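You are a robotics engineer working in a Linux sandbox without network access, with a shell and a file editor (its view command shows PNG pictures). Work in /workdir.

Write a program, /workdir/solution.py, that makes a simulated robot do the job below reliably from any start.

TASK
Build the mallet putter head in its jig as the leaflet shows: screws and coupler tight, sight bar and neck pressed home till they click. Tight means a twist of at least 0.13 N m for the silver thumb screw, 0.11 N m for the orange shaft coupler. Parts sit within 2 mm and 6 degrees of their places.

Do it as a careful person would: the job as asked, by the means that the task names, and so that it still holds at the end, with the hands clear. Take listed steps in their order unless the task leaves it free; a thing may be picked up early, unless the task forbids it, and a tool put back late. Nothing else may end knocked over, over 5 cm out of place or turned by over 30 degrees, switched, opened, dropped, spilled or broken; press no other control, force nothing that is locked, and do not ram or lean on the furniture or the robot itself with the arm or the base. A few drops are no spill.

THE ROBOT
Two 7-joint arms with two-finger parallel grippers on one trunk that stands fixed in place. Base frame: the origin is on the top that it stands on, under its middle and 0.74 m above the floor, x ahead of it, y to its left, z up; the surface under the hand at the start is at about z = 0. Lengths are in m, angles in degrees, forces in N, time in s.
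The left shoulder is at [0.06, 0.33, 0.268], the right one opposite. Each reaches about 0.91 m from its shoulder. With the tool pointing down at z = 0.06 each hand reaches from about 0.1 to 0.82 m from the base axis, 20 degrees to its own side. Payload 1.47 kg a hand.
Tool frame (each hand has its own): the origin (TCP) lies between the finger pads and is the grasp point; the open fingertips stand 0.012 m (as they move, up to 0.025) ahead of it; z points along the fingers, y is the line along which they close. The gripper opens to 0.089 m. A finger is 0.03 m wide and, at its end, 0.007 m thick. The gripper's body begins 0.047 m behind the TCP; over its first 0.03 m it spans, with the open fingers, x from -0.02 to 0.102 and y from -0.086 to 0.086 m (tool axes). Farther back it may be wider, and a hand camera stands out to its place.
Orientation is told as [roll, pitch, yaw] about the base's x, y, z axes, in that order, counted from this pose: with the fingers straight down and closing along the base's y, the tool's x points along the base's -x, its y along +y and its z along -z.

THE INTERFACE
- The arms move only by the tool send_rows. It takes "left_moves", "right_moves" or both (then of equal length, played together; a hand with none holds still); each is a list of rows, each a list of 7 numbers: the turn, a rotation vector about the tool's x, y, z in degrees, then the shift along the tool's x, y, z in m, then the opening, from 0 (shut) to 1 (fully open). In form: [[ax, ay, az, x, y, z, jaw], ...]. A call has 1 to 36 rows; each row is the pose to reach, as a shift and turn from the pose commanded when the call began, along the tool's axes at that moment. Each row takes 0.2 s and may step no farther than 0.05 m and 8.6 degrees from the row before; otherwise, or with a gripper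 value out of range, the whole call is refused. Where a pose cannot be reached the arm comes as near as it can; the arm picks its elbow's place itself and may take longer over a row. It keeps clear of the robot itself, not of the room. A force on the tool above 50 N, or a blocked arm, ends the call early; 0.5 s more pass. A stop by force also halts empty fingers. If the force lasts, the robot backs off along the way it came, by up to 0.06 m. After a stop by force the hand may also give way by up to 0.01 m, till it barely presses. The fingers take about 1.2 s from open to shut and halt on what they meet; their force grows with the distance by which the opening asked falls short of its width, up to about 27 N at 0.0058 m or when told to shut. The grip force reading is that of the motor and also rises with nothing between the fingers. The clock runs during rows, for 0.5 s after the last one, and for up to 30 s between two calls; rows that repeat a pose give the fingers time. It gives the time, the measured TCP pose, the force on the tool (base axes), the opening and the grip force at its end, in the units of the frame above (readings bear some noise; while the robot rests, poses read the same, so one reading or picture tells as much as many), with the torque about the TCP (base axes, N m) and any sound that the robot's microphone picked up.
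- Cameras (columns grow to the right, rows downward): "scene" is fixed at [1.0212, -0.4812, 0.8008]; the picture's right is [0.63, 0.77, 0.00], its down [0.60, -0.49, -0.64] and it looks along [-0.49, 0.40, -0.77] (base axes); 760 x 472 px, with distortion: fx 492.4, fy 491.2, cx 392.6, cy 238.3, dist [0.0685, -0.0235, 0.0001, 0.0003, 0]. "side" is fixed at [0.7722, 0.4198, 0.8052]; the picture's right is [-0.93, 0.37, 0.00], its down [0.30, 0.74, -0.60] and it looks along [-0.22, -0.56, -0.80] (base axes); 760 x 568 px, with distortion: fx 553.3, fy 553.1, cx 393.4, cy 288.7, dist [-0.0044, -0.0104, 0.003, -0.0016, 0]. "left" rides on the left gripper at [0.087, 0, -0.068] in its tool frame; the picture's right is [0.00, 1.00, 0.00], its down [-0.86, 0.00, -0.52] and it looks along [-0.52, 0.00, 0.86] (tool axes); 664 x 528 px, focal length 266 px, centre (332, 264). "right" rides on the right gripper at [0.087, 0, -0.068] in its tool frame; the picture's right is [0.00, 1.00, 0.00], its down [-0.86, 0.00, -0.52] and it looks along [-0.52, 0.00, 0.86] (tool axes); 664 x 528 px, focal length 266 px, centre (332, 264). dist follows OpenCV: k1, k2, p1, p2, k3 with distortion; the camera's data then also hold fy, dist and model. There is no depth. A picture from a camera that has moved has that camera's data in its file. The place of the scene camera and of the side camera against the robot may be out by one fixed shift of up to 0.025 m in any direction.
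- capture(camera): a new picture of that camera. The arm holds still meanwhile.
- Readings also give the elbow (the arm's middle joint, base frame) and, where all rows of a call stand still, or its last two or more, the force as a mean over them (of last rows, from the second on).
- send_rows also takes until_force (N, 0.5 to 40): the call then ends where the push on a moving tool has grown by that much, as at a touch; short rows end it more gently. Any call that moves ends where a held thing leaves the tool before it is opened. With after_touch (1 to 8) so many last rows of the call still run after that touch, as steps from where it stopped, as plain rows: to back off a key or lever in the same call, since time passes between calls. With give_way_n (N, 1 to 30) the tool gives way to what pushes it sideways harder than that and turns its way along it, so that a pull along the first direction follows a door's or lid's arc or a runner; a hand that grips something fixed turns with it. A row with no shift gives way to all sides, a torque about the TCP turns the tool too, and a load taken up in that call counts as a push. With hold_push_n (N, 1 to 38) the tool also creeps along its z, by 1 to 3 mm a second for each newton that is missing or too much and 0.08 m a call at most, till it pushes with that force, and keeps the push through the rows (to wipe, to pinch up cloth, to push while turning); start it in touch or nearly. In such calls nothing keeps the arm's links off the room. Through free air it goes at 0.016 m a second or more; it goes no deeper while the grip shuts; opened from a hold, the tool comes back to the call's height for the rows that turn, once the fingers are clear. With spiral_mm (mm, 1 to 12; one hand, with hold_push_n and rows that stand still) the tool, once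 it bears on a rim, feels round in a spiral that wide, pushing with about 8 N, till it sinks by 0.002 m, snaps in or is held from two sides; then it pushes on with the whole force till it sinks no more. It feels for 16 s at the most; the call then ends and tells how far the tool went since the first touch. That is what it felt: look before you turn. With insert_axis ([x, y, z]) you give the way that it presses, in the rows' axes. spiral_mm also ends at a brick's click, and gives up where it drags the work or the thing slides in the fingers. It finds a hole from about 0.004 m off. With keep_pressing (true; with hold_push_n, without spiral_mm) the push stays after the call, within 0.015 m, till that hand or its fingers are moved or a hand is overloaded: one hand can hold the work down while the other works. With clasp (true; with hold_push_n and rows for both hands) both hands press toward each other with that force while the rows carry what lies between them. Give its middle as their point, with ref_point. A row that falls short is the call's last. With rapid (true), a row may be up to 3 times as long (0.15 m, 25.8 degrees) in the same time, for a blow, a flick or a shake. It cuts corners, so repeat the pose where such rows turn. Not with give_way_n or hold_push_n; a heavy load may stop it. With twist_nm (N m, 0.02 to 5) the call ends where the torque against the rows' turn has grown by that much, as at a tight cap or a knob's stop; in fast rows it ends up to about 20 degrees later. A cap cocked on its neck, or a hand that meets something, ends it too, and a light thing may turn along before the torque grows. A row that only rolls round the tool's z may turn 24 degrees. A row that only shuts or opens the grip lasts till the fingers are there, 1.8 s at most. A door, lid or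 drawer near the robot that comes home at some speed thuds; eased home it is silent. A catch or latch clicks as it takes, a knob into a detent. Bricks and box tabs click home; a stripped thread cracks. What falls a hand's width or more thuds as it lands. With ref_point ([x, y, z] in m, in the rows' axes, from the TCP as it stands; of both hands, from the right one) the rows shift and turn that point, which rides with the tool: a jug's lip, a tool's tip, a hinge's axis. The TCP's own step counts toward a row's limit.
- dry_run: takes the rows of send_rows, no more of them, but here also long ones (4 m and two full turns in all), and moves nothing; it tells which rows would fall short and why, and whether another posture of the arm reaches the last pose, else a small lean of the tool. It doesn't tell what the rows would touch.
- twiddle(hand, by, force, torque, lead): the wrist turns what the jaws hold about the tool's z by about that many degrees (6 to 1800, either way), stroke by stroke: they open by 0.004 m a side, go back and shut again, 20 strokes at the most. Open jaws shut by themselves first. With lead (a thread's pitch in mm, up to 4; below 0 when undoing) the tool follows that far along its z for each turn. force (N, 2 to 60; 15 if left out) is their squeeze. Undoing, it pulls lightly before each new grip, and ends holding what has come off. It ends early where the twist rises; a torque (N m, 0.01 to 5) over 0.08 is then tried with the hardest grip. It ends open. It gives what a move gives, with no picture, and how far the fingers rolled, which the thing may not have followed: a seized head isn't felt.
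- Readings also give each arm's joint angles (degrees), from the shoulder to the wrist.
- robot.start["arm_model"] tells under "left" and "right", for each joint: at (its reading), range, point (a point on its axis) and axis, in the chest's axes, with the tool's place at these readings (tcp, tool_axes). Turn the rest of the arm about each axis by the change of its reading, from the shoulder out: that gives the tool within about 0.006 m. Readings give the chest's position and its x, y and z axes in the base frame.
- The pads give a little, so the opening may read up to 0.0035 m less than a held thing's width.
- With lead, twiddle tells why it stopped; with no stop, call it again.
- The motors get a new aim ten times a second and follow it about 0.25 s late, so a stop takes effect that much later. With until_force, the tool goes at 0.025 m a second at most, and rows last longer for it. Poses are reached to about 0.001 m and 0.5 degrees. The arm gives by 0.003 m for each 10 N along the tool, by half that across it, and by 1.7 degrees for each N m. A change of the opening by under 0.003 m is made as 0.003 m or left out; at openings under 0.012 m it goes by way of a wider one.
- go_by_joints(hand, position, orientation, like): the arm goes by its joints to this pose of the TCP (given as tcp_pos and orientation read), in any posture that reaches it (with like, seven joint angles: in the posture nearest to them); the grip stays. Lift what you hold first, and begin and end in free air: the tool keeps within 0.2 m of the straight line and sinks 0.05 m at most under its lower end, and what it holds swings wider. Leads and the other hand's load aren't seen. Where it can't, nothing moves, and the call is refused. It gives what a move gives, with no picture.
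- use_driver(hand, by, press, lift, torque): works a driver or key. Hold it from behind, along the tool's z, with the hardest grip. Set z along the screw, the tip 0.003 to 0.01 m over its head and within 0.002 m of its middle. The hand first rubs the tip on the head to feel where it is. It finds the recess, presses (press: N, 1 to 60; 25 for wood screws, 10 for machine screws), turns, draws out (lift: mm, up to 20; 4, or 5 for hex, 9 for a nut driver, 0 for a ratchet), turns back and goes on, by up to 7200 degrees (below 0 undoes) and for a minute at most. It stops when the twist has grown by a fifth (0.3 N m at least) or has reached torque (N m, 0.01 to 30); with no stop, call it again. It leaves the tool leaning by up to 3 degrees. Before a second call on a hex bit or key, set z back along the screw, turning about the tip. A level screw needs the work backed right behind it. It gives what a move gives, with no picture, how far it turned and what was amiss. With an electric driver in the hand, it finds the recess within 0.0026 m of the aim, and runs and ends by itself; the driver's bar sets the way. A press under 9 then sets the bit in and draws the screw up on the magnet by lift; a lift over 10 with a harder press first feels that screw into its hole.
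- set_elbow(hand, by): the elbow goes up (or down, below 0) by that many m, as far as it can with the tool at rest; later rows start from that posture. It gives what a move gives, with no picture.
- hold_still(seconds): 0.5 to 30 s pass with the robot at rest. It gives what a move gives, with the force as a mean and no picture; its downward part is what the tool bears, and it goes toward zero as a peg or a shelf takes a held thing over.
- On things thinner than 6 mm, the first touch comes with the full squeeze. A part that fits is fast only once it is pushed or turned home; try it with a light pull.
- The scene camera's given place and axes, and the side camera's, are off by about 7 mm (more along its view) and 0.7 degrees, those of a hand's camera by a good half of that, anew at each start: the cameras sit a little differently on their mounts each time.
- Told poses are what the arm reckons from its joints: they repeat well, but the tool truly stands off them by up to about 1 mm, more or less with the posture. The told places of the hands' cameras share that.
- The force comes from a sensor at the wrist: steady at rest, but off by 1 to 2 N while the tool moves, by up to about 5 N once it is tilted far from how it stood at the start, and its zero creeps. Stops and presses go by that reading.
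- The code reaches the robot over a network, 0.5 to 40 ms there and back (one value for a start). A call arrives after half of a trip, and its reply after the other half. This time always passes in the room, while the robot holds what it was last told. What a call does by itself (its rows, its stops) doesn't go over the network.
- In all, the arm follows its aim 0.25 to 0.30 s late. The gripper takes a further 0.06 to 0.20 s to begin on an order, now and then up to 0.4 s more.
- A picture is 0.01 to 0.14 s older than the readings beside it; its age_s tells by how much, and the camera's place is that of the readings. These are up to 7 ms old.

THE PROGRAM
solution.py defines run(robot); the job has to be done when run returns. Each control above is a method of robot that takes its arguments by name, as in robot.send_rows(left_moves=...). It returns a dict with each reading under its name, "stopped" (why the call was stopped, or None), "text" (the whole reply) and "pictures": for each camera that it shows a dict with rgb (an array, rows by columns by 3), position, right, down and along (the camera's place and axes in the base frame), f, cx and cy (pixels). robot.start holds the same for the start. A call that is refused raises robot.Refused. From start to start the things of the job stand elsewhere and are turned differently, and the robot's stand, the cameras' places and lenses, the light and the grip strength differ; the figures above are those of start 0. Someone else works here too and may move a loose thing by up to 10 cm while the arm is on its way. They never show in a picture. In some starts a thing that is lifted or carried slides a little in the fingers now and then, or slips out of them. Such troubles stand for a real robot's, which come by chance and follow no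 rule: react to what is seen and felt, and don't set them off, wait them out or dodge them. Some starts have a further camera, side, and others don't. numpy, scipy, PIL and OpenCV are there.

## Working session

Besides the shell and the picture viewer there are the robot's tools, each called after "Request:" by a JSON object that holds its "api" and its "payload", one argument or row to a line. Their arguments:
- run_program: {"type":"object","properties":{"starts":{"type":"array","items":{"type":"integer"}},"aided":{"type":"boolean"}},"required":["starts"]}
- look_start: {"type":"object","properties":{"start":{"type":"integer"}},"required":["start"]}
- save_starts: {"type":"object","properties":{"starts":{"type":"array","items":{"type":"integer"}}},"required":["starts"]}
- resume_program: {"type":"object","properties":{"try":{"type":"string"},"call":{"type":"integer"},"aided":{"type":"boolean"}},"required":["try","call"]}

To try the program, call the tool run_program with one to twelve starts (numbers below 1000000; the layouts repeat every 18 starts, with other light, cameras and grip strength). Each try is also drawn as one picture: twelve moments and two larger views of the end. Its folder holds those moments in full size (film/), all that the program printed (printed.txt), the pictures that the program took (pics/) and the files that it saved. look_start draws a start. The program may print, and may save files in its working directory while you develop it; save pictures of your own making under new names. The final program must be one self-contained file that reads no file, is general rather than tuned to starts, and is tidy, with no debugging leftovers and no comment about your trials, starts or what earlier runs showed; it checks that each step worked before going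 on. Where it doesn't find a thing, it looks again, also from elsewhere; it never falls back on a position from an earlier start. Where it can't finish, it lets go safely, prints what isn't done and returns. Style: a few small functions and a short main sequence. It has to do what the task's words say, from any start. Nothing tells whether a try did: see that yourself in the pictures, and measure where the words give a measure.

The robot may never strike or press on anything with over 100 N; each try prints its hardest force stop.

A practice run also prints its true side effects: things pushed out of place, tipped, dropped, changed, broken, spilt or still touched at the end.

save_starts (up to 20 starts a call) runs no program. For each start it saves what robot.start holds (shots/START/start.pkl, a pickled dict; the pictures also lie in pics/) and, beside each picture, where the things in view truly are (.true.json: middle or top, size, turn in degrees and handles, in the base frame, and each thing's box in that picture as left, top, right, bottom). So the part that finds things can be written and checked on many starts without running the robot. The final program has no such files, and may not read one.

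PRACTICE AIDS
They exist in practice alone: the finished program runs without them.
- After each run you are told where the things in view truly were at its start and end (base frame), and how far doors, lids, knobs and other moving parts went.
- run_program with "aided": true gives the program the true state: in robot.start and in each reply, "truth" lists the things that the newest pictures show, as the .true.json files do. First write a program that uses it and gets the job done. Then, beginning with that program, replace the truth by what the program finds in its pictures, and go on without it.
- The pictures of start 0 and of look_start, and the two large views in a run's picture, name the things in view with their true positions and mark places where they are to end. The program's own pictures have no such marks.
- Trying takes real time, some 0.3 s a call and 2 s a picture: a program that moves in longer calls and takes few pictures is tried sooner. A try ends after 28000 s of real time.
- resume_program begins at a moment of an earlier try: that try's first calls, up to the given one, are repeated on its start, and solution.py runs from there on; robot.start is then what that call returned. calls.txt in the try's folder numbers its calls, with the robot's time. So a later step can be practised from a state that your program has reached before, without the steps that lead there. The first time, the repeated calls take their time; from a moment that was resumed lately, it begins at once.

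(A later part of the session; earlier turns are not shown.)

View /workdir/v/all0.png

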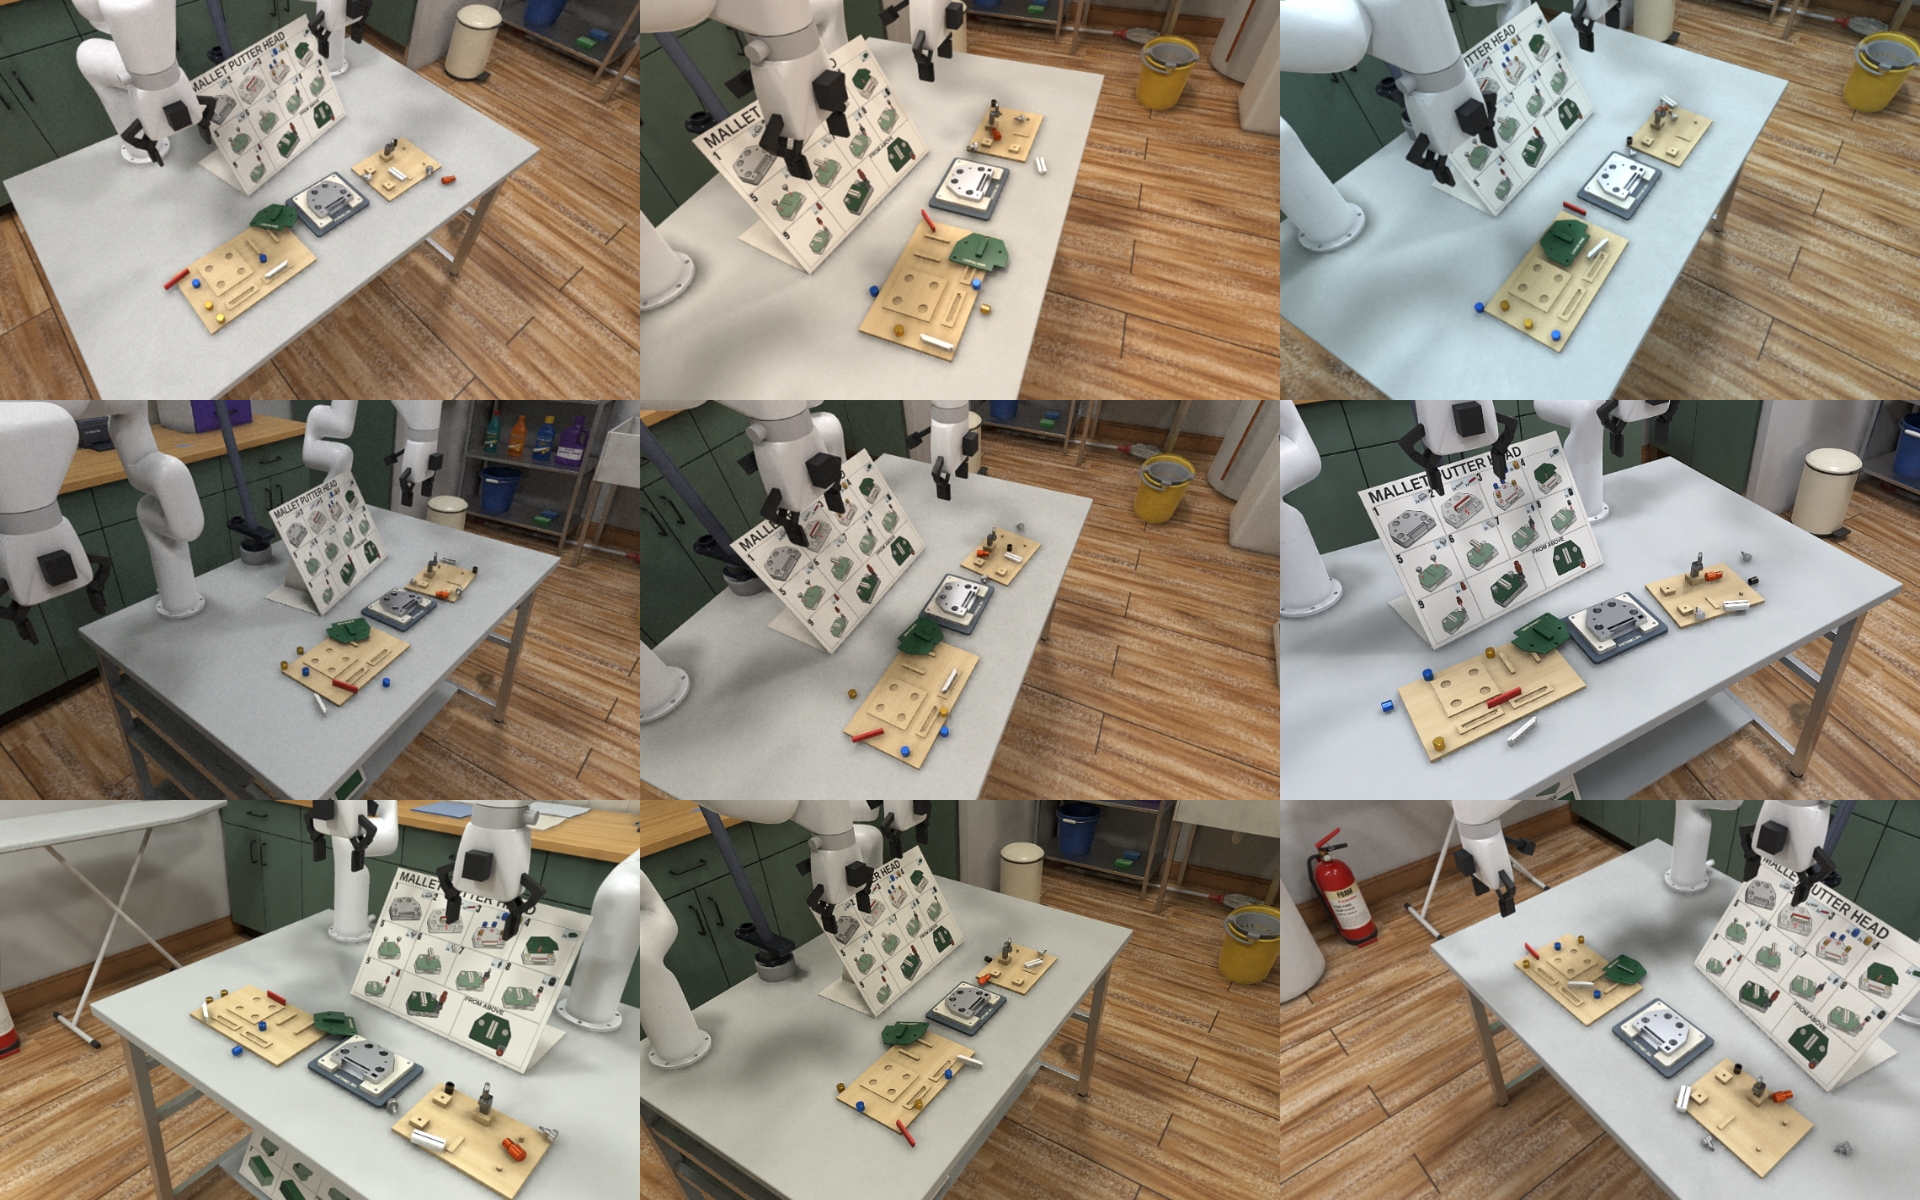

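View /workdir/v/a.png

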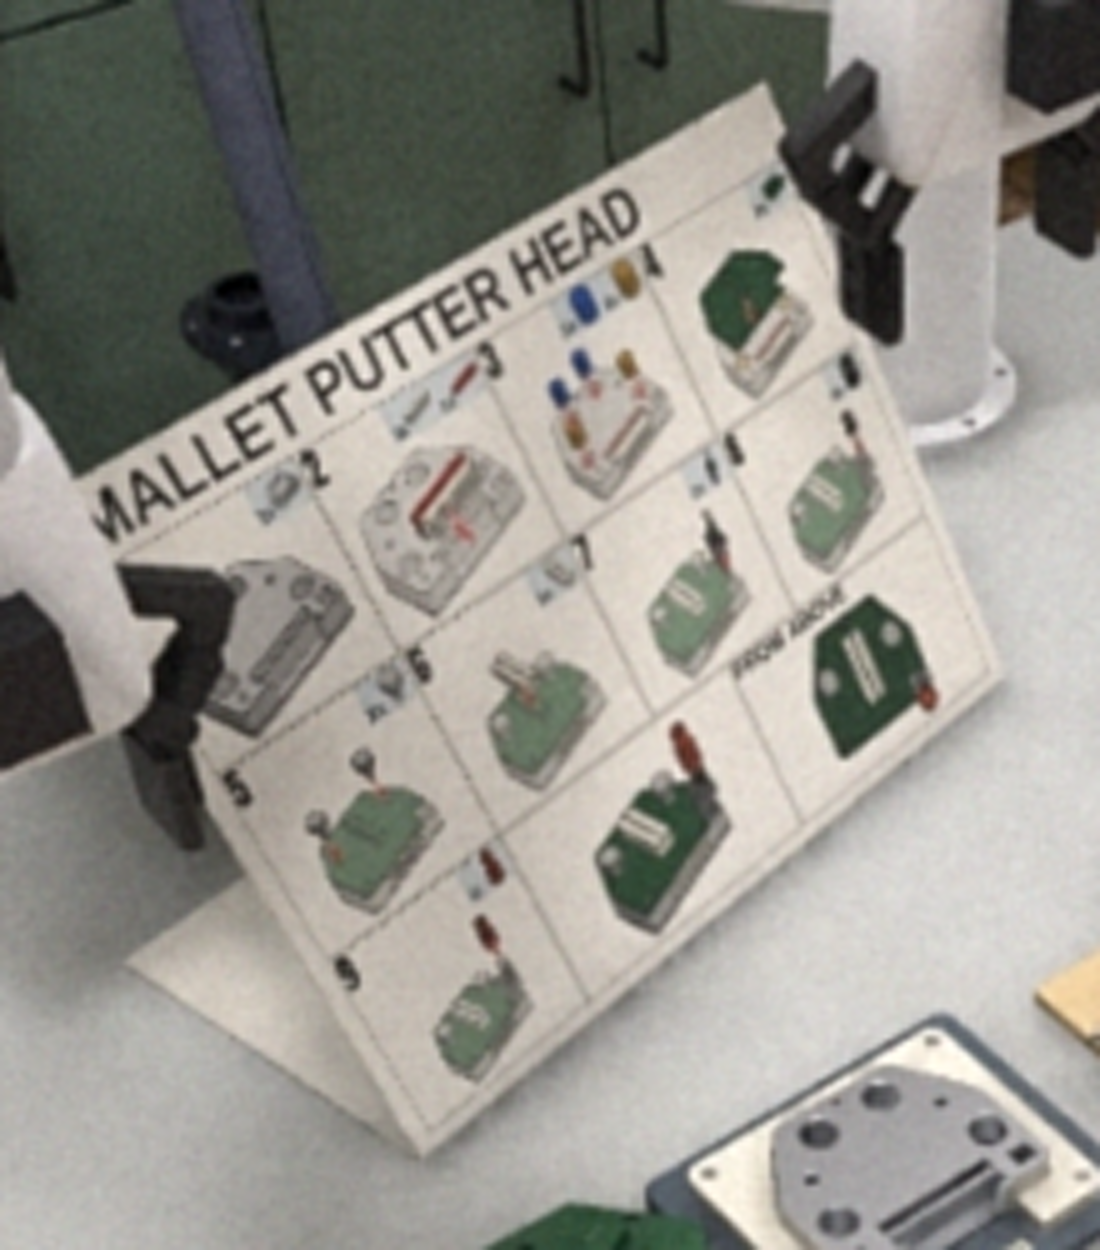

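View /workdir/v/all1.png

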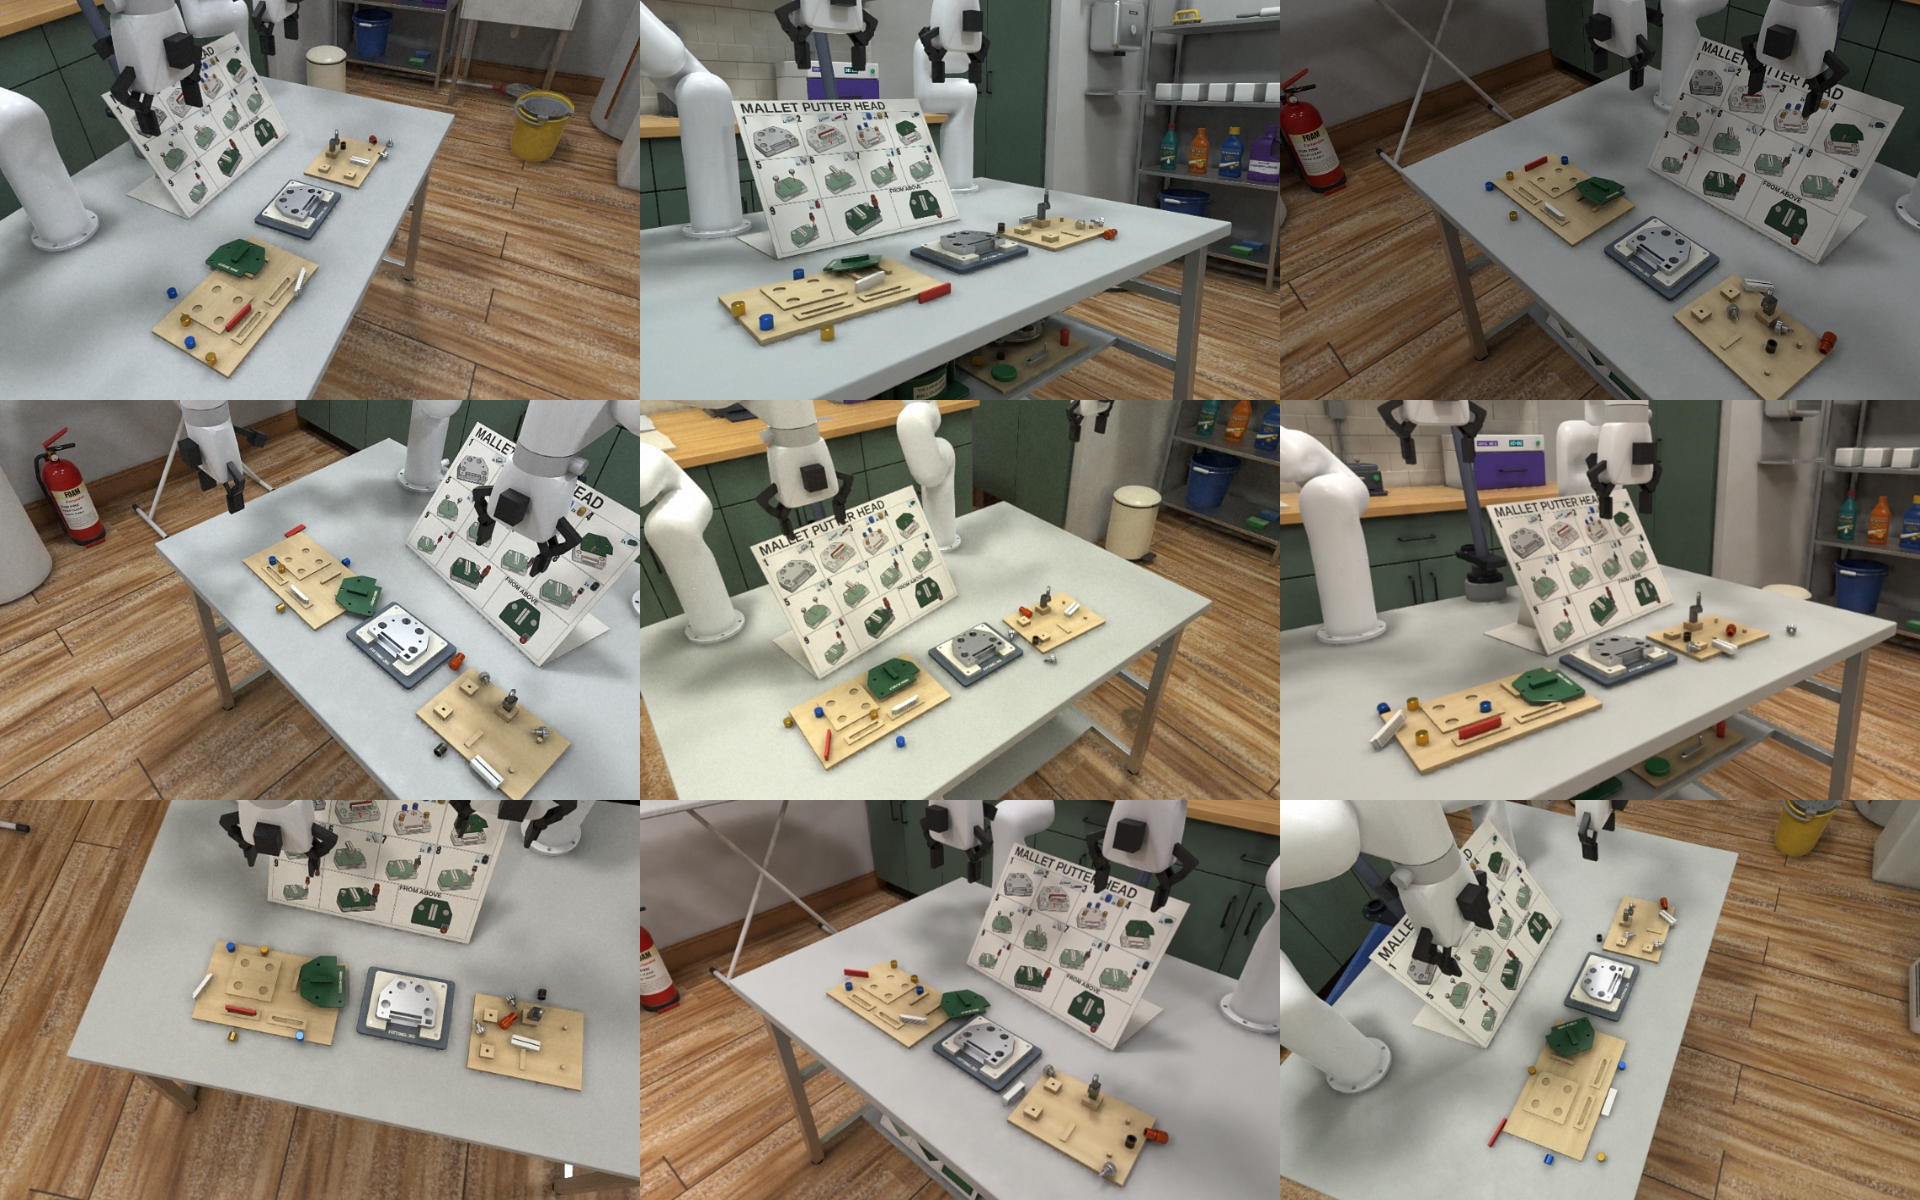

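```bash
cd /workdir; python3 -c "
import json,glob
from collections import defaultdict
D=defaultdict(list)
for i in range(18):
    seen={}
    for f in glob.glob(f'shots/{i}/pics/*.true.json'):
        for t in json.load(open(f))['things']:
            seen[(t['name'],tuple(t['centre']))]=t
    for t in seen.values(): D[t['name']].append((i,t))
for n,l in D.items():
    print(n,l[0][1]['size'],[k for k in l[0][1] if k not in ('name','centre','size','yaw','tilt','foot_top_z','box')])
    for i,t in l: print('  ',i,t['centre'],t['yaw'],t['tilt'],t['foot_top_z'])
"
```

```text
gold putter weight [0.016, 0.016, 0.016] []
   0 [0.637, -0.423, 0.017] -144.0 0 [0.009, 0.025]
   0 [0.597, -0.428, 0.017] -12.0 0 [0.009, 0.025]
   1 [0.535, -0.288, 0.017] -112.0 0 [0.009, 0.025]
   1 [0.659, -0.198, 0.008] 85.0 90 [-0.003, 0.019]
   2 [0.562, -0.299, 0.017] 64.0 0 [0.009, 0.025]
   2 [0.502, -0.293, 0.017] 154.0 0 [0.009, 0.025]
   3 [0.456, -0.27, 0.008] 36.0 0 [0.0, 0.016]
   3 [0.474, -0.341, 0.017] 52.0 0 [0.009, 0.025]
   4 [0.435, -0.18, 0.008] -66.0 180 [0.0, 0.016]
   4 [0.631, -0.148, 0.017] -93.0 0 [0.009, 0.025]
   5 [0.43, -0.093, 0.017] 6.0 0 [0.009, 0.025]
   5 [0.57, -0.235, 0.017] 133.0 0 [0.009, 0.025]
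   6 [0.574, -0.314, 0.008] -121.0 0 [0.0, 0.016]
   6 [0.532, -0.315, 0.008] -44.0 0 [0.0, 0.016]
   7 [0.626, -0.185, 0.017] 38.0 0 [0.009, 0.025]
   7 [0.455, -0.23, 0.008] 59.0 0 [0.0, 0.016]
   8 [0.621, -0.323, 0.017] 29.0 0 [0.009, 0.025]
   8 [0.467, -0.308, 0.017] -138.0 0 [0.009, 0.025]
   9 [0.537, -0.461, 0.017] 45.0 0 [0.009, 0.025]
   9 [0.452, -0.419, 0.017] 76.0 0 [0.009, 0.025]
   10 [0.649, -0.406, 0.008] 112.0 180 [0.0, 0.016]
   10 [0.527, -0.463, 0.017] -137.0 0 [0.009, 0.025]
   11 [0.664, -0.24, 0.008] 118.0 180 [0.0, 0.016]
   11 [0.596, -0.346, 0.017] 73.0 0 [0.009, 0.025]
   12 [0.653, -0.185, 0.008] 89.0 90 [-0.003, 0.019]
   12 [0.584, -0.272, 0.017] -137.0 0 [0.009, 0.025]
   13 [0.46, -0.312, 0.008] -29.0 0 [0.0, 0.016]
   13 [0.554, -0.18, 0.017] -52.0 0 [0.009, 0.025]
   14 [0.576, -0.382, 0.017] 136.0 0 [0.009, 0.025]
   14 [0.478, -0.358, 0.017] 101.0 0 [0.009, 0.025]
   15 [0.656, -0.218, 0.008] 88.0 90 [-0.001, 0.017]
   15 [0.473, -0.203, 0.017] 44.0 0 [0.009, 0.025]
   16 [0.463, -0.359, 0.017] -129.0 0 [0.009, 0.025]
   16 [0.472, -0.278, 0.017] 109.0 0 [0.009, 0.025]
   17 [0.418, -0.224, 0.017] 65.0 0 [0.009, 0.025]
   17 [0.618, -0.336, 0.008] -101.0 180 [0.0, 0.016]
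blue putter weight [0.016, 0.016, 0.016] []
   0 [0.572, -0.28, 0.017] 167.0 0 [0.009, 0.025]
   0 [0.535, -0.424, 0.017] -112.0 0 [0.009, 0.025]
   1 [0.629, -0.16, 0.017] 157.0 0 [0.009, 0.025]
   1 [0.455, -0.228, 0.008] 99.0 0 [0.0, 0.016]
   2 [0.459, -0.317, 0.008] -101.0 0 [0.0, 0.016]
   2 [0.618, -0.291, 0.017] -23.0 0 [0.009, 0.025]
   3 [0.526, -0.326, 0.017] -38.0 0 [0.009, 0.025]
   3 [0.676, -0.231, 0.008] 59.0 180 [0.0, 0.016]
   4 [0.648, -0.18, 0.008] 67.0 0 [0.0, 0.016]
   4 [0.6, -0.246, 0.017] 163.0 0 [0.009, 0.025]
   5 [0.444, -0.278, 0.008] 175.0 90 [-0.001, 0.017]
   5 [0.422, -0.203, 0.017] 112.0 0 [0.009, 0.025]
   6 [0.574, -0.141, 0.017] 154.0 0 [0.009, 0.025]
   6 [0.655, -0.125, 0.008] -89.0 90 [-0.001, 0.017]
   7 [0.53, -0.251, 0.017] 139.0 0 [0.009, 0.025]
   7 [0.629, -0.084, 0.017] -20.0 0 [0.009, 0.025]
   8 [0.56, -0.135, 0.017] 158.0 0 [0.009, 0.025]
   8 [0.526, -0.326, 0.017] -23.0 0 [0.009, 0.025]
   9 [0.487, -0.451, 0.017] 141.0 0 [0.009, 0.025]
   9 [0.384, -0.377, 0.008] -179.0 180 [0.0, 0.016]
   10 [0.464, -0.351, 0.017] 98.0 0 [0.009, 0.025]
   10 [0.59, -0.454, 0.017] -76.0 0 [0.009, 0.025]
   11 [0.644, -0.356, 0.008] 33.0 0 [0.0, 0.016]
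   11 [0.472, -0.308, 0.017] 154.0 0 [0.009, 0.025]
   12 [0.454, -0.203, 0.008] 88.0 90 [-0.003, 0.019]
   12 [0.583, -0.308, 0.017] -168.0 0 [0.009, 0.025]
   13 [0.482, -0.259, 0.017] -79.0 0 [0.009, 0.025]
   13 [0.634, -0.171, 0.008] -35.0 0 [0.0, 0.016]
   14 [0.448, -0.391, 0.008] -94.0 90 [-0.001, 0.017]
   14 [0.557, -0.283, 0.017] 88.0 0 [0.009, 0.025]
   15 [0.48, -0.27, 0.017] 73.0 0 [0.009, 0.025]
   15 [0.633, -0.094, 0.017] -96.0 0 [0.009, 0.025]
   16 [0.59, -0.366, 0.017] -31.0 0 [0.009, 0.025]
   16 [0.493, -0.237, 0.017] 142.0 0 [0.009, 0.025]
   17 [0.594, -0.146, 0.008] -80.0 0 [0.0, 0.016]
   17 [0.525, -0.373, 0.008] 180.0 90 [-0.003, 0.019]
white face insert [0.058, 0.008, 0.016] []
   0 [0.617, -0.274, 0.017] 91.0 0 [0.009, 0.025]
   1 [0.604, -0.29, 0.017] -2.0 0 [0.009, 0.025]
   2 [0.585, -0.099, 0.017] -102.0 0 [0.009, 0.025]
   3 [0.613, -0.374, 0.008] -27.0 180 [0.0, 0.016]
   4 [0.613, -0.081, 0.017] 88.0 0 [0.009, 0.025]
   5 [0.613, -0.118, 0.008] -73.0 180 [0.0, 0.016]
   6 [0.619, -0.268, 0.017] 57.0 0 [0.009, 0.025]
   7 [0.645, -0.025, 0.015] -159.0 15 [0.0, 0.029]
   8 [0.569, -0.182, 0.017] -45.0 0 [0.009, 0.025]
   9 [0.591, -0.262, 0.017] 103.0 0 [0.009, 0.025]
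   10 [0.56, -0.29, 0.017] -75.0 0 [0.009, 0.025]
   11 [0.604, -0.183, 0.017] 90.0 0 [0.009, 0.025]
   12 [0.606, -0.183, 0.017] 88.0 0 [0.009, 0.025]
   13 [0.573, -0.121, 0.017] 90.0 0 [0.009, 0.025]
   14 [0.526, -0.406, 0.016] 119.0 19 [0.0, 0.032]
   15 [0.572, -0.299, 0.017] -19.0 0 [0.009, 0.025]
   16 [0.574, -0.173, 0.017] 119.0 0 [0.009, 0.025]
   17 [0.595, -0.228, 0.004] 91.0 90 [0.0, 0.008]
red damper strip [0.058, 0.005, 0.016] []
   0 [0.499, -0.451, 0.017] -82.0 0 [0.009, 0.025]
   1 [0.484, -0.044, 0.017] 138.0 0 [0.009, 0.025]
   2 [0.48, -0.029, 0.008] 2.0 0 [0.0, 0.016]
   3 [0.622, -0.306, 0.017] -167.0 0 [0.009, 0.025]
   4 [0.519, -0.246, 0.017] -139.0 0 [0.009, 0.025]
   5 [0.542, -0.116, 0.017] -90.0 0 [0.009, 0.025]
   6 [0.477, -0.202, 0.017] -93.0 0 [0.009, 0.025]
   7 [0.647, -0.254, 0.014] -19.0 14 [0.0, 0.029]
   8 [0.585, -0.351, 0.017] -94.0 0 [0.009, 0.025]
   9 [0.532, -0.377, 0.017] 81.0 0 [0.009, 0.025]
   10 [0.641, -0.233, 0.008] -88.0 0 [0.0, 0.016]
   11 [0.527, -0.343, 0.017] -3.0 0 [0.009, 0.025]
   12 [0.467, -0.375, 0.003] -175.0 90 [0.0, 0.005]
   13 [0.563, -0.278, 0.017] -31.0 0 [0.009, 0.025]
   14 [0.606, -0.315, 0.017] 88.0 0 [0.009, 0.025]
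   15 [0.605, -0.215, 0.017] 90.0 0 [0.009, 0.025]
   16 [0.547, -0.394, 0.017] 121.0 0 [0.009, 0.025]
   17 [0.408, -0.361, 0.008] -95.0 0 [0.0, 0.016]
green crown plate [0.108, 0.086, 0.013] []
   0 [0.492, -0.19, 0.02] 31.0 13 [-0.002, 0.042]
   1 [0.613, -0.083, 0.019] 0.0 5 [0.009, 0.029]
   2 [0.513, -0.113, 0.023] 92.0 0 [0.016, 0.029]
   3 [0.503, -0.142, 0.023] -120.0 0 [0.016, 0.029]
   4 [0.501, 0.001, 0.021] -100.0 3 [0.011, 0.031]
   5 [0.438, 0.008, 0.021] -75.0 3 [0.01, 0.031]
   6 [0.459, -0.045, 0.017] -135.0 11 [-0.002, 0.036]
   7 [0.458, -0.027, 0.017] -162.0 10 [-0.001, 0.035]
   8 [0.457, -0.155, 0.017] 16.0 11 [-0.002, 0.035]
   9 [0.453, -0.257, 0.023] -2.0 0 [0.016, 0.029]
   10 [0.462, -0.257, 0.019] -39.0 11 [0.0, 0.038]
   11 [0.484, -0.174, 0.022] -171.0 16 [-0.001, 0.044]
   12 [0.507, -0.103, 0.021] -148.0 3 [0.011, 0.031]
   13 [0.485, -0.099, 0.023] 90.0 0 [0.016, 0.029]
   14 [0.553, -0.18, 0.022] 176.0 3 [0.013, 0.032]
   15 [0.515, -0.076, 0.023] -169.0 0 [0.016, 0.029]
   16 [0.454, -0.139, 0.016] 159.0 9 [-0.001, 0.032]
   17 [0.467, -0.122, 0.022] -136.0 10 [0.004, 0.041]
black ferrule [0.015, 0.015, 0.018] []
   0 [0.486, 0.22, 0.018] -176.0 0 [0.009, 0.027]
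   1 [0.485, 0.412, 0.018] -150.0 0 [0.009, 0.027]
   2 [0.483, 0.217, 0.018] 7.0 0 [0.009, 0.027]
   3 [0.593, 0.351, 0.018] 27.0 0 [0.009, 0.027]
   4 [0.585, 0.379, 0.018] 70.0 0 [0.009, 0.027]
   5 [0.524, 0.474, 0.007] 172.0 90 [-0.003, 0.017]
   6 [0.49, 0.241, 0.018] -14.0 0 [0.009, 0.027]
   7 [0.462, 0.354, 0.007] 82.0 90 [-0.003, 0.017]
   8 [0.488, 0.202, 0.018] 138.0 0 [0.009, 0.027]
   9 [0.472, 0.208, 0.018] -87.0 0 [0.009, 0.027]
   10 [0.485, 0.07, 0.018] -41.0 0 [0.009, 0.027]
   11 [0.563, 0.296, 0.018] 169.0 0 [0.009, 0.027]
   12 [0.645, 0.237, 0.007] 91.0 90 [-0.003, 0.017]
   13 [0.594, 0.213, 0.018] -145.0 0 [0.009, 0.027]
   14 [0.555, 0.144, 0.018] -118.0 0 [0.009, 0.027]
   15 [0.453, 0.338, 0.007] 88.0 90 [-0.003, 0.017]
   16 [0.545, 0.297, 0.018] 29.0 0 [0.009, 0.027]
   17 [0.42, 0.175, 0.009] -59.0 0 [0.0, 0.018]
silver thumb screw [0.019, 0.019, 0.027] []
   0 [0.624, 0.211, 0.019] 130.0 97 [0.008, 0.031]
   0 [0.532, 0.067, 0.019] 38.0 97 [0.008, 0.031]
   1 [0.569, 0.363, 0.019] 31.0 97 [0.008, 0.031]
   1 [0.49, 0.214, 0.019] 35.0 97 [0.008, 0.031]
   2 [0.535, 0.358, 0.019] -41.0 97 [0.008, 0.031]
   2 [0.503, 0.191, 0.01] 56.0 97 [-0.004, 0.025]
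   3 [0.487, 0.172, 0.019] -47.0 97 [0.008, 0.031]
   3 [0.619, 0.2, 0.019] 102.0 97 [0.008, 0.031]
   4 [0.566, 0.238, 0.007] -124.0 67 [-0.011, 0.025]
   4 [0.574, 0.498, 0.007] -66.0 67 [-0.01, 0.024]
   5 [0.447, 0.525, 0.01] 66.0 97 [-0.004, 0.025]
   5 [0.551, 0.295, 0.019] 32.0 97 [0.007, 0.032]
   6 [0.587, 0.193, 0.01] 133.0 97 [-0.004, 0.025]
   6 [0.48, 0.405, 0.019] 34.0 97 [0.007, 0.032]
   7 [0.585, 0.451, 0.019] -59.0 97 [0.007, 0.032]
   7 [0.478, 0.425, 0.019] 34.0 97 [0.007, 0.032]
   8 [0.644, 0.268, 0.007] -55.0 67 [-0.01, 0.024]
   8 [0.479, 0.422, 0.007] 54.0 66 [-0.008, 0.021]
   9 [0.579, 0.287, 0.014] 83.0 180 [0.0, 0.027]
   9 [0.58, 0.221, 0.01] 76.0 97 [-0.005, 0.025]
   10 [0.589, 0.252, 0.019] -16.0 97 [0.007, 0.032]
   10 [0.577, 0.215, 0.019] -126.0 97 [0.007, 0.032]
   11 [0.554, 0.221, 0.019] -125.0 97 [0.008, 0.031]
   11 [0.521, 0.292, 0.019] -70.0 97 [0.008, 0.031]
   12 [0.507, 0.321, 0.019] 139.0 97 [0.008, 0.031]
   12 [0.487, 0.206, 0.019] -123.0 97 [0.008, 0.031]
   13 [0.541, 0.19, 0.007] -126.0 67 [-0.011, 0.024]
   13 [0.65, 0.203, 0.007] -16.0 67 [-0.011, 0.025]
   14 [0.65, 0.348, 0.007] -147.0 66 [-0.008, 0.021]
   14 [0.601, 0.112, 0.019] -175.0 97 [0.008, 0.031]
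   15 [0.487, 0.282, 0.019] -147.0 97 [0.008, 0.031]
   15 [0.546, 0.225, 0.019] 36.0 97 [0.008, 0.031]
   16 [0.618, 0.294, 0.019] 114.0 97 [0.007, 0.032]
   16 [0.506, 0.123, 0.019] -159.0 97 [0.007, 0.032]
   17 [0.578, 0.2, 0.019] 142.0 97 [0.007, 0.032]
   17 [0.497, 0.204, 0.019] 148.0 97 [0.007, 0.032]
white sight bar [0.018, 0.05, 0.012] []
   0 [0.576, 0.14, 0.015] -86.0 0 [0.009, 0.021]
   1 [0.664, 0.212, 0.006] -158.0 0 [0.0, 0.012]
   2 [0.498, 0.408, 0.015] 70.0 0 [0.009, 0.021]
   3 [0.493, 0.375, 0.006] -82.0 180 [0.0, 0.012]
   4 [0.608, 0.344, 0.015] 80.0 0 [0.009, 0.021]
   5 [0.572, 0.375, 0.015] -27.0 0 [0.009, 0.021]
   6 [0.616, 0.277, 0.015] -166.0 0 [0.009, 0.021]
   7 [0.586, 0.39, 0.015] -30.0 0 [0.009, 0.021]
   8 [0.614, 0.178, 0.015] -59.0 0 [0.009, 0.021]
   9 [0.54, 0.16, 0.015] 90.0 0 [0.009, 0.021]
   10 [0.448, 0.202, 0.006] 173.0 180 [0.0, 0.012]
   11 [0.47, 0.21, 0.013] 55.0 18 [0.0, 0.027]
   12 [0.623, 0.307, 0.015] 177.0 0 [0.009, 0.021]
   13 [0.566, 0.366, 0.015] 13.0 0 [0.009, 0.021]
   14 [0.626, 0.167, 0.015] -94.0 0 [0.009, 0.021]
   15 [0.56, 0.311, 0.015] 175.0 0 [0.009, 0.021]
   16 [0.584, 0.098, 0.009] 42.0 90 [0.0, 0.018]
   17 [0.57, 0.298, 0.015] 60.0 0 [0.009, 0.021]
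gray putter neck [0.015, 0.026, 0.079] []
   0 [0.517, 0.165, 0.05] 90.0 0 [0.011, 0.09]
   1 [0.517, 0.315, 0.05] 90.0 0 [0.011, 0.09]
   2 [0.52, 0.311, 0.05] 89.0 0 [0.011, 0.09]
   3 [0.506, 0.246, 0.05] 98.0 0 [0.011, 0.09]
   4 [0.537, 0.362, 0.05] 80.0 0 [0.011, 0.09]
   5 [0.465, 0.361, 0.05] 81.0 0 [0.011, 0.09]
   6 [0.517, 0.315, 0.05] 90.0 0 [0.011, 0.09]
   7 [0.518, 0.364, 0.05] 90.0 0 [0.011, 0.09]
   8 [0.517, 0.265, 0.05] 90.0 0 [0.011, 0.09]
   9 [0.467, 0.165, 0.05] 90.0 0 [0.011, 0.09]
   10 [0.517, 0.165, 0.05] 90.0 0 [0.011, 0.09]
   11 [0.522, 0.257, 0.05] 85.0 0 [0.011, 0.09]
   12 [0.517, 0.265, 0.05] 90.0 0 [0.011, 0.09]
   13 [0.526, 0.313, 0.05] 86.0 0 [0.011, 0.09]
   14 [0.52, 0.206, 0.05] 89.0 0 [0.011, 0.09]
   15 [0.517, 0.315, 0.05] 90.0 0 [0.011, 0.09]
   16 [0.517, 0.211, 0.05] 96.0 0 [0.011, 0.09]
   17 [0.475, 0.247, 0.05] 93.0 0 [0.011, 0.09]
orange shaft coupler [0.019, 0.019, 0.034] []
   0 [0.671, 0.238, 0.009] 160.0 90 [-0.004, 0.021]
   1 [0.531, 0.282, 0.019] 110.0 90 [0.009, 0.028]
   2 [0.497, 0.364, 0.019] -99.0 90 [0.009, 0.028]
   3 [0.59, 0.159, 0.019] 142.0 90 [0.009, 0.028]
   4 [0.524, 0.326, 0.019] 25.0 90 [0.009, 0.028]
   5 [0.475, 0.403, 0.018] 164.0 90 [0.005, 0.03]
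   6 [0.547, 0.381, 0.018] -23.0 90 [0.005, 0.03]
   7 [0.509, 0.257, 0.014] -61.0 71 [-0.003, 0.031]
   8 [0.475, 0.295, 0.019] 103.0 90 [0.009, 0.028]
   9 [0.533, 0.276, 0.013] 47.0 76 [-0.004, 0.031]
   10 [0.64, 0.224, 0.009] 8.0 90 [-0.004, 0.021]
   11 [0.497, 0.35, 0.019] -39.0 90 [0.009, 0.028]
   12 [0.484, 0.142, 0.009] -79.0 90 [-0.004, 0.021]
   13 [0.502, 0.27, 0.018] 88.0 90 [0.005, 0.03]
   14 [0.588, 0.233, 0.019] -89.0 90 [0.009, 0.028]
   15 [0.524, 0.277, 0.018] 52.0 90 [0.005, 0.03]
   16 [0.503, 0.319, 0.013] 26.0 73 [-0.003, 0.03]
   17 [0.548, 0.342, 0.018] -154.0 90 [0.005, 0.03]
putter leaflet [0.42, 0.193, 0.265] []
   0 [0.245, -0.021, 0.133] 103.0 0 [0.0, 0.265]
   1 [0.26, -0.008, 0.133] 81.0 0 [0.0, 0.265]
   2 [0.241, 0.073, 0.133] 91.0 0 [0.0, 0.265]
   3 [0.261, 0.069, 0.133] 100.0 0 [0.0, 0.265]
   5 [0.226, 0.02, 0.133] 99.0 0 [0.0, 0.265]
   6 [0.246, 0.108, 0.133] 88.0 0 [0.0, 0.265]
   7 [0.258, 0.196, 0.133] 92.0 0 [0.0, 0.265]
   8 [0.26, 0.154, 0.133] 79.0 0 [0.0, 0.265]
   9 [0.189, 0.02, 0.133] 87.0 0 [0.0, 0.265]
   10 [0.239, -0.116, 0.133] 90.0 0 [0.0, 0.265]
   11 [0.248, 0.039, 0.133] 90.0 0 [0.0, 0.265]
   12 [0.243, 0.059, 0.133] 79.0 0 [0.0, 0.265]
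   13 [0.26, -0.025, 0.133] 98.0 0 [0.0, 0.265]
   14 [0.296, 0.094, 0.133] 101.0 0 [0.0, 0.265]
   15 [0.265, -0.016, 0.133] 88.0 0 [0.0, 0.265]
   16 [0.252, -0.029, 0.133] 85.0 0 [0.0, 0.265]
putter weight board [0.27, 0.17, 0.016] []
   0 [0.561, -0.32, 0.008] 91.0 0 [0.0, 0.016]
   2 [0.547, -0.179, 0.008] 92.0 0 [0.0, 0.016]
   7 [0.55, -0.12, 0.008] 90.0 0 [0.0, 0.016]
   8 [0.549, -0.222, 0.008] 91.0 0 [0.0, 0.016]
   9 [0.503, -0.329, 0.008] 84.0 0 [0.0, 0.016]
   11 [0.548, -0.228, 0.008] 90.0 0 [0.0, 0.016]
   12 [0.548, -0.226, 0.008] 88.0 0 [0.0, 0.016]
   13 [0.516, -0.166, 0.008] 90.0 0 [0.0, 0.016]
   15 [0.55, -0.17, 0.008] 90.0 0 [0.0, 0.016]
   16 [0.545, -0.263, 0.008] 91.0 0 [0.0, 0.016]
putter neck board [0.2, 0.15, 0.024] []
   0 [0.55, 0.165, 0.012] 90.0 0 [0.0, 0.024]
   3 [0.539, 0.251, 0.012] 98.0 0 [0.0, 0.024]
   4 [0.57, 0.356, 0.012] 80.0 0 [0.0, 0.024]
   17 [0.509, 0.249, 0.012] 93.0 0 [0.0, 0.024]
mallet head [0.108, 0.086, 0.024] []
   1 [0.527, 0.09, 0.023] 90.0 0 [0.011, 0.035]
   2 [0.527, 0.09, 0.023] 90.0 0 [0.011, 0.035]
   3 [0.527, 0.04, 0.023] 90.0 0 [0.011, 0.035]
   4 [0.527, 0.14, 0.023] 90.0 0 [0.011, 0.035]
   5 [0.477, 0.14, 0.023] 90.0 0 [0.011, 0.035]
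   6 [0.527, 0.09, 0.023] 90.0 0 [0.011, 0.035]
   7 [0.527, 0.14, 0.023] 90.0 0 [0.011, 0.035]
   8 [0.527, 0.04, 0.023] 90.0 0 [0.011, 0.035]
   9 [0.477, -0.06, 0.023] 90.0 0 [0.011, 0.035]
   10 [0.527, -0.06, 0.023] 90.0 0 [0.011, 0.035]
   11 [0.527, 0.04, 0.023] 90.0 0 [0.011, 0.035]
   12 [0.527, 0.04, 0.023] 90.0 0 [0.011, 0.035]
   13 [0.527, 0.09, 0.023] 90.0 0 [0.011, 0.035]
   14 [0.527, -0.01, 0.023] 90.0 0 [0.011, 0.035]
   15 [0.527, 0.09, 0.023] 90.0 0 [0.011, 0.035]
   16 [0.527, -0.01, 0.023] 90.0 0 [0.011, 0.035]
   17 [0.477, 0.04, 0.023] 90.0 0 [0.011, 0.035]
putter jig [0.17, 0.14, 0.02] []
   1 [0.53, 0.09, 0.01] 90.0 0 [0.0, 0.02]
   4 [0.53, 0.14, 0.01] 90.0 0 [0.0, 0.02]
   5 [0.48, 0.14, 0.01] 90.0 0 [0.0, 0.02]
   6 [0.53, 0.09, 0.01] 90.0 0 [0.0, 0.02]
   10 [0.53, -0.06, 0.01] 90.0 0 [0.0, 0.02]
   14 [0.53, -0.01, 0.01] 90.0 0 [0.0, 0.02]
   17 [0.48, 0.04, 0.01] 90.0 0 [0.0, 0.02]
```

```bash
cd /workdir; mkdir -p dev; cat > dev/base0.py <<'EOF'
import numpy as np, pickle, os, time
from scipy.spatial.transform import Rotation as Rot
R0=np.diag([-1.,1,-1])
def rpy(r,p,y): return Rot.from_euler('xyz',[r,p,y],degrees=True).as_matrix()@R0
class Arm:
    def __init__(s,robot,hand):
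        s.robot=robot; s.hand=hand; s.take(robot.start); s.jaw=1.0
    def take(s,r):
        s.r=r; h=s.hand
        s.p=np.array(r[h+'_tcp_pos']); s.R=rpy(*r[h+'_orientation']); s.q=r[h+'_joint angles']
        s.w=r[h+'_grip_width']; s.F=np.array(r[h+'_contact_force']); return r
    def go(s,p=None,R=None,jaw=None,step=0.04,ang=8,**kw):
        p=s.p if p is None else np.array(p,float); R=s.R if R is None else R
        if jaw is not None: s.jaw=jaw
        d=s.R.T@(p-s.p); w=Rot.from_matrix(s.R.T@R).as_rotvec(degrees=True)
        n=int(max(1,np.ceil(np.linalg.norm(d)/step),np.ceil(np.linalg.norm(w)/ang)))
        rows=[[*(w*k/n),*(d*k/n),s.jaw] for k in range(1,n+1)]
        rows=[[float(x) for x in r] for r in rows]
        r=s.take(s.robot.send_rows(**{s.hand+'_moves':rows},**kw))
        return r
    def joints(s,p,o,like=None):
        kw={} if like is None else dict(like=like)
        return s.take(s.robot.go_by_joints(hand=s.hand,position=[float(x) for x in p],orientation=[float(x) for x in o],**kw))
    def snap(s,name,cam=None):
        r=s.robot.capture(camera=cam or s.hand)
        pickle.dump(r,open(name+'.pkl','wb')); return r
EOF
cat dev/base0.py > solution.py; cat >> solution.py <<'EOF'
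def run(robot):
    print(os.getcwd(), os.listdir('.'), os.path.exists('/workdir/dev'), os.cpu_count())
    print([m for m in dir(robot) if not m.startswith('_')])
    L=Arm(robot,'left'); R=Arm(robot,'right')
    r=L.go([0.45,0.4,0.3]); print(r['text']); print(r.keys(), r['pictures'].keys())
    r=R.go([0.5,-0.2,0.3],rpy(0,0,90)); print(r['text'])
    r=R.go([0.45,-0.05,0.25],rpy(0,0,180)); print(r['text'])
    r=R.snap('a0'); print(r['text'])
    for i,(y,z) in enumerate([(-0.12,0.24),(0.0,0.24),(0.1,0.24),(0.1,0.14),(0,0.14),(-0.12,0.14)]):
        r=R.go([0.33 if z>0.2 else 0.39,y,z],rpy(0,25,190)); print(R.p,R.q,r['stopped'])
        R.snap(f'l{i}')
    R.go([0.5,-0.06,0.2],rpy(0,0,180))
    R.go([0.5,-0.06,0.08],rpy(0,0,180)); R.snap('j0'); print(R.q)
    R.go([0.47,-0.06,0.08],rpy(0,-25,180)); R.snap('j1'); print(R.q)
    R.go([0.53,-0.06,0.08],rpy(0,0,90)); R.snap('j2'); print(R.q)
    R.go([0.55,-0.06,0.08],rpy(0,0,0)); R.snap('j3'); print(R.q)
EOF
```

```text
(no output)
```

Request:
{"api": "run_program", "payload": {
  "starts": [0],
  "aided": true
}}

```text
start 0: the program ran to its end; ended at 26 s after 25 calls; force stops 0; side effects: none; picture: runs/002_start0/film.png
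truly, at the start (base frame, m): gold putter weight middle [0.637, -0.423, 0.017], turned -144.0 degrees; gold putter weight middle [0.597, -0.428, 0.017], turned -12.0 degrees; blue putter weight middle [0.572, -0.28, 0.017], turned 167.0 degrees; blue putter weight middle [0.535, -0.424, 0.017], turned -112.0 degrees; white face insert middle [0.617, -0.274, 0.017], turned 91.0 degrees; red damper strip middle [0.499, -0.451, 0.017], turned -82.0 degrees; green crown plate middle [0.492, -0.19, 0.02], turned 31.0 degrees; black ferrule middle [0.486, 0.22, 0.018], turned -176.0 degrees; silver thumb screw middle [0.624, 0.211, 0.019], turned 130.0 degrees; silver thumb screw middle [0.532, 0.067, 0.019], turned 38.0 degrees; white sight bar middle [0.576, 0.14, 0.015], turned -86.0 degrees; gray putter neck middle [0.517, 0.165, 0.05], turned 90.0 degrees; orange shaft coupler middle [0.671, 0.238, 0.009], turned 160.0 degrees; putter leaflet middle [0.245, -0.021, 0.133], turned 103.0 degrees; putter weight board middle [0.561, -0.32, 0.008], turned 91.0 degrees; putter neck board middle [0.55, 0.165, 0.012], turned 90.0 degrees
truly, at the end (base frame, m): gold putter weight middle [0.637, -0.423, 0.017], turned -144.0 degrees; gold putter weight middle [0.597, -0.428, 0.017], turned -12.0 degrees; blue putter weight middle [0.572, -0.28, 0.017], turned 167.0 degrees; blue putter weight middle [0.535, -0.424, 0.017], turned -112.0 degrees; white face insert middle [0.617, -0.274, 0.017], turned 91.0 degrees; red damper strip middle [0.499, -0.451, 0.017], turned -82.0 degrees; green crown plate middle [0.492, -0.19, 0.02], turned 31.0 degrees; black ferrule middle [0.486, 0.22, 0.018], turned -176.0 degrees; silver thumb screw middle [0.624, 0.211, 0.019],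 turned 130.0 degrees; silver thumb screw middle [0.532, 0.067, 0.019], turned 38.0 degrees; white sight bar middle [0.576, 0.14, 0.015], turned -86.0 degrees; gray putter neck middle [0.517, 0.165, 0.05], turned 90.0 degrees; orange shaft coupler middle [0.671, 0.238, 0.009], turned 160.0 degrees; mallet head middle [0.527, -0.06, 0.023], turned 90.0 degrees; putter jig middle [0.53, -0.06, 0.01], turned 90.0 degrees; putter neck board middle [0.55, 0.165, 0.012], turned 90.0 degrees
dth', 'left_grasp_force', 'left_joint angles', 'left_elbow', 'right_tcp_pos', 'right_orientation', 'right_contact_force', 'right_torque', 'right_grip_width', 'right_grasp_force', 'right_joint angles', 'right_elbow', "left joints allow a turn about the tool's z of", 'chest position', 'chest axes', 'truth', 'pictures']) dict_keys([])
t: 5.1
left_tcp_pos: [0.4494, 0.3998, 0.2997]
left_orientation: [-0.1, 0.0, 0.0]
left_contact_force: [-0.4, 0.0, -0.2]
left_torque: [-0.01, -0.06, 0.0]
left_grip_width: 0.0887
left_grasp_force: 0.0
left_joint angles: [42.1, -23.7, -43.8, 121.2, -16.5, 77.0, -175.4]
left_elbow: [0.023, 0.413, 0.552]
right_tcp_pos: [0.4997, -0.2002, 0.2999]
right_orientation: [0.1, 0.0, 90.2]
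right_contact_force: [0.1, 0.3, 0.2]
right_torque: [-0.04, 0.01, 0.0]
right_grip_width: 0.0887
right_grasp_force: 0.1
right_joint angles: [-44.2, -7.6, 57.3, 109.4, 6.7, 74.9, 100.9]
right_elbow: [0.083, -0.291, 0.562]
right joints allow a turn about the tool's z of: [110.0, -280.0]
chest position: [-0.0, -0.0, 0.268]
chest axes: [[1.0, 0.0, 0.0], [0.0, 1.0, 0.0], [0.0, 0.0, 1.0]]
t: 8.1
left_tcp_pos: [0.4494, 0.3998, 0.2997]
left_orientation: [-0.1, 0.0, 0.0]
left_contact_force: [-0.4, 0.0, -0.1]
left_torque: [0.0, -0.06, 0.01]
left_grip_width: 0.0887
left_grasp_force: 0.0
left_joint angles: [42.1, -23.7, -43.8, 121.2, -16.5, 77.0, -175.4]
left_elbow: [0.023, 0.413, 0.552]
right_tcp_pos: [0.4502, -0.0496, 0.2503]
right_orientation: [0.0, 0.0, 179.9]
right_contact_force: [0.0, 0.0, 0.2]
right_torque: [0.0, 0.0, 0.0]
right_grip_width: 0.0887
right_grasp_force: 0.0
right_joint angles: [-26.4, 2.9, 63.2, 111.7, -2.8, 67.1, 37.9]
right_elbow: [0.1149, -0.3048, 0.5591]
right joints allow a turn about the tool's z of: [130.0, -250.0]
chest position: [-0.0, -0.0, 0.268]
chest axes: [[1.0, 0.0, 0.0], [0.0, 1.0, 0.0], [0.0, 0.0, 1.0]]
taken
[ 0.33   -0.1203  0.2391] [-0.1, -56.1, 41.8, 157.3, 32.2, 48.9, 7.0] None
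[0.3301 0.0011 0.2398] [-10.5, -44.5, 61.6, 140.4, 31.6, 46.7, 21.0] None
[0.3304 0.0997 0.2394] [-27.3, -40.4, 80.9, 123.5, 29.5, 48.1, 30.7] None
[0.3906 0.1    0.1406] [-50.8, -39.1, 104.6, 124.2, 35.4, 31.9, 24.9] None
[ 0.389  -0.0005  0.1394] [-35.4, -32.0, 88.1, 142.4, 36.1, 24.0, 16.1] None
[ 0.3903 -0.1197  0.1407] [-16.2, -31.0, 60.8, 158.8, 39.9, 19.8, -0.1] None
[-96.0, -35.2, 122.3, 114.8, 38.5, 51.3, 5.8]
[-113.9, -42.2, 131.4, 96.2, 38.6, 83.4, 4.2]
[-94.1, -50.0, 111.8, 106.5, 53.0, 63.1, 86.5]
[-94.4, -61.7, 103.9, 101.2, 63.5, 72.6, 172.3]
```

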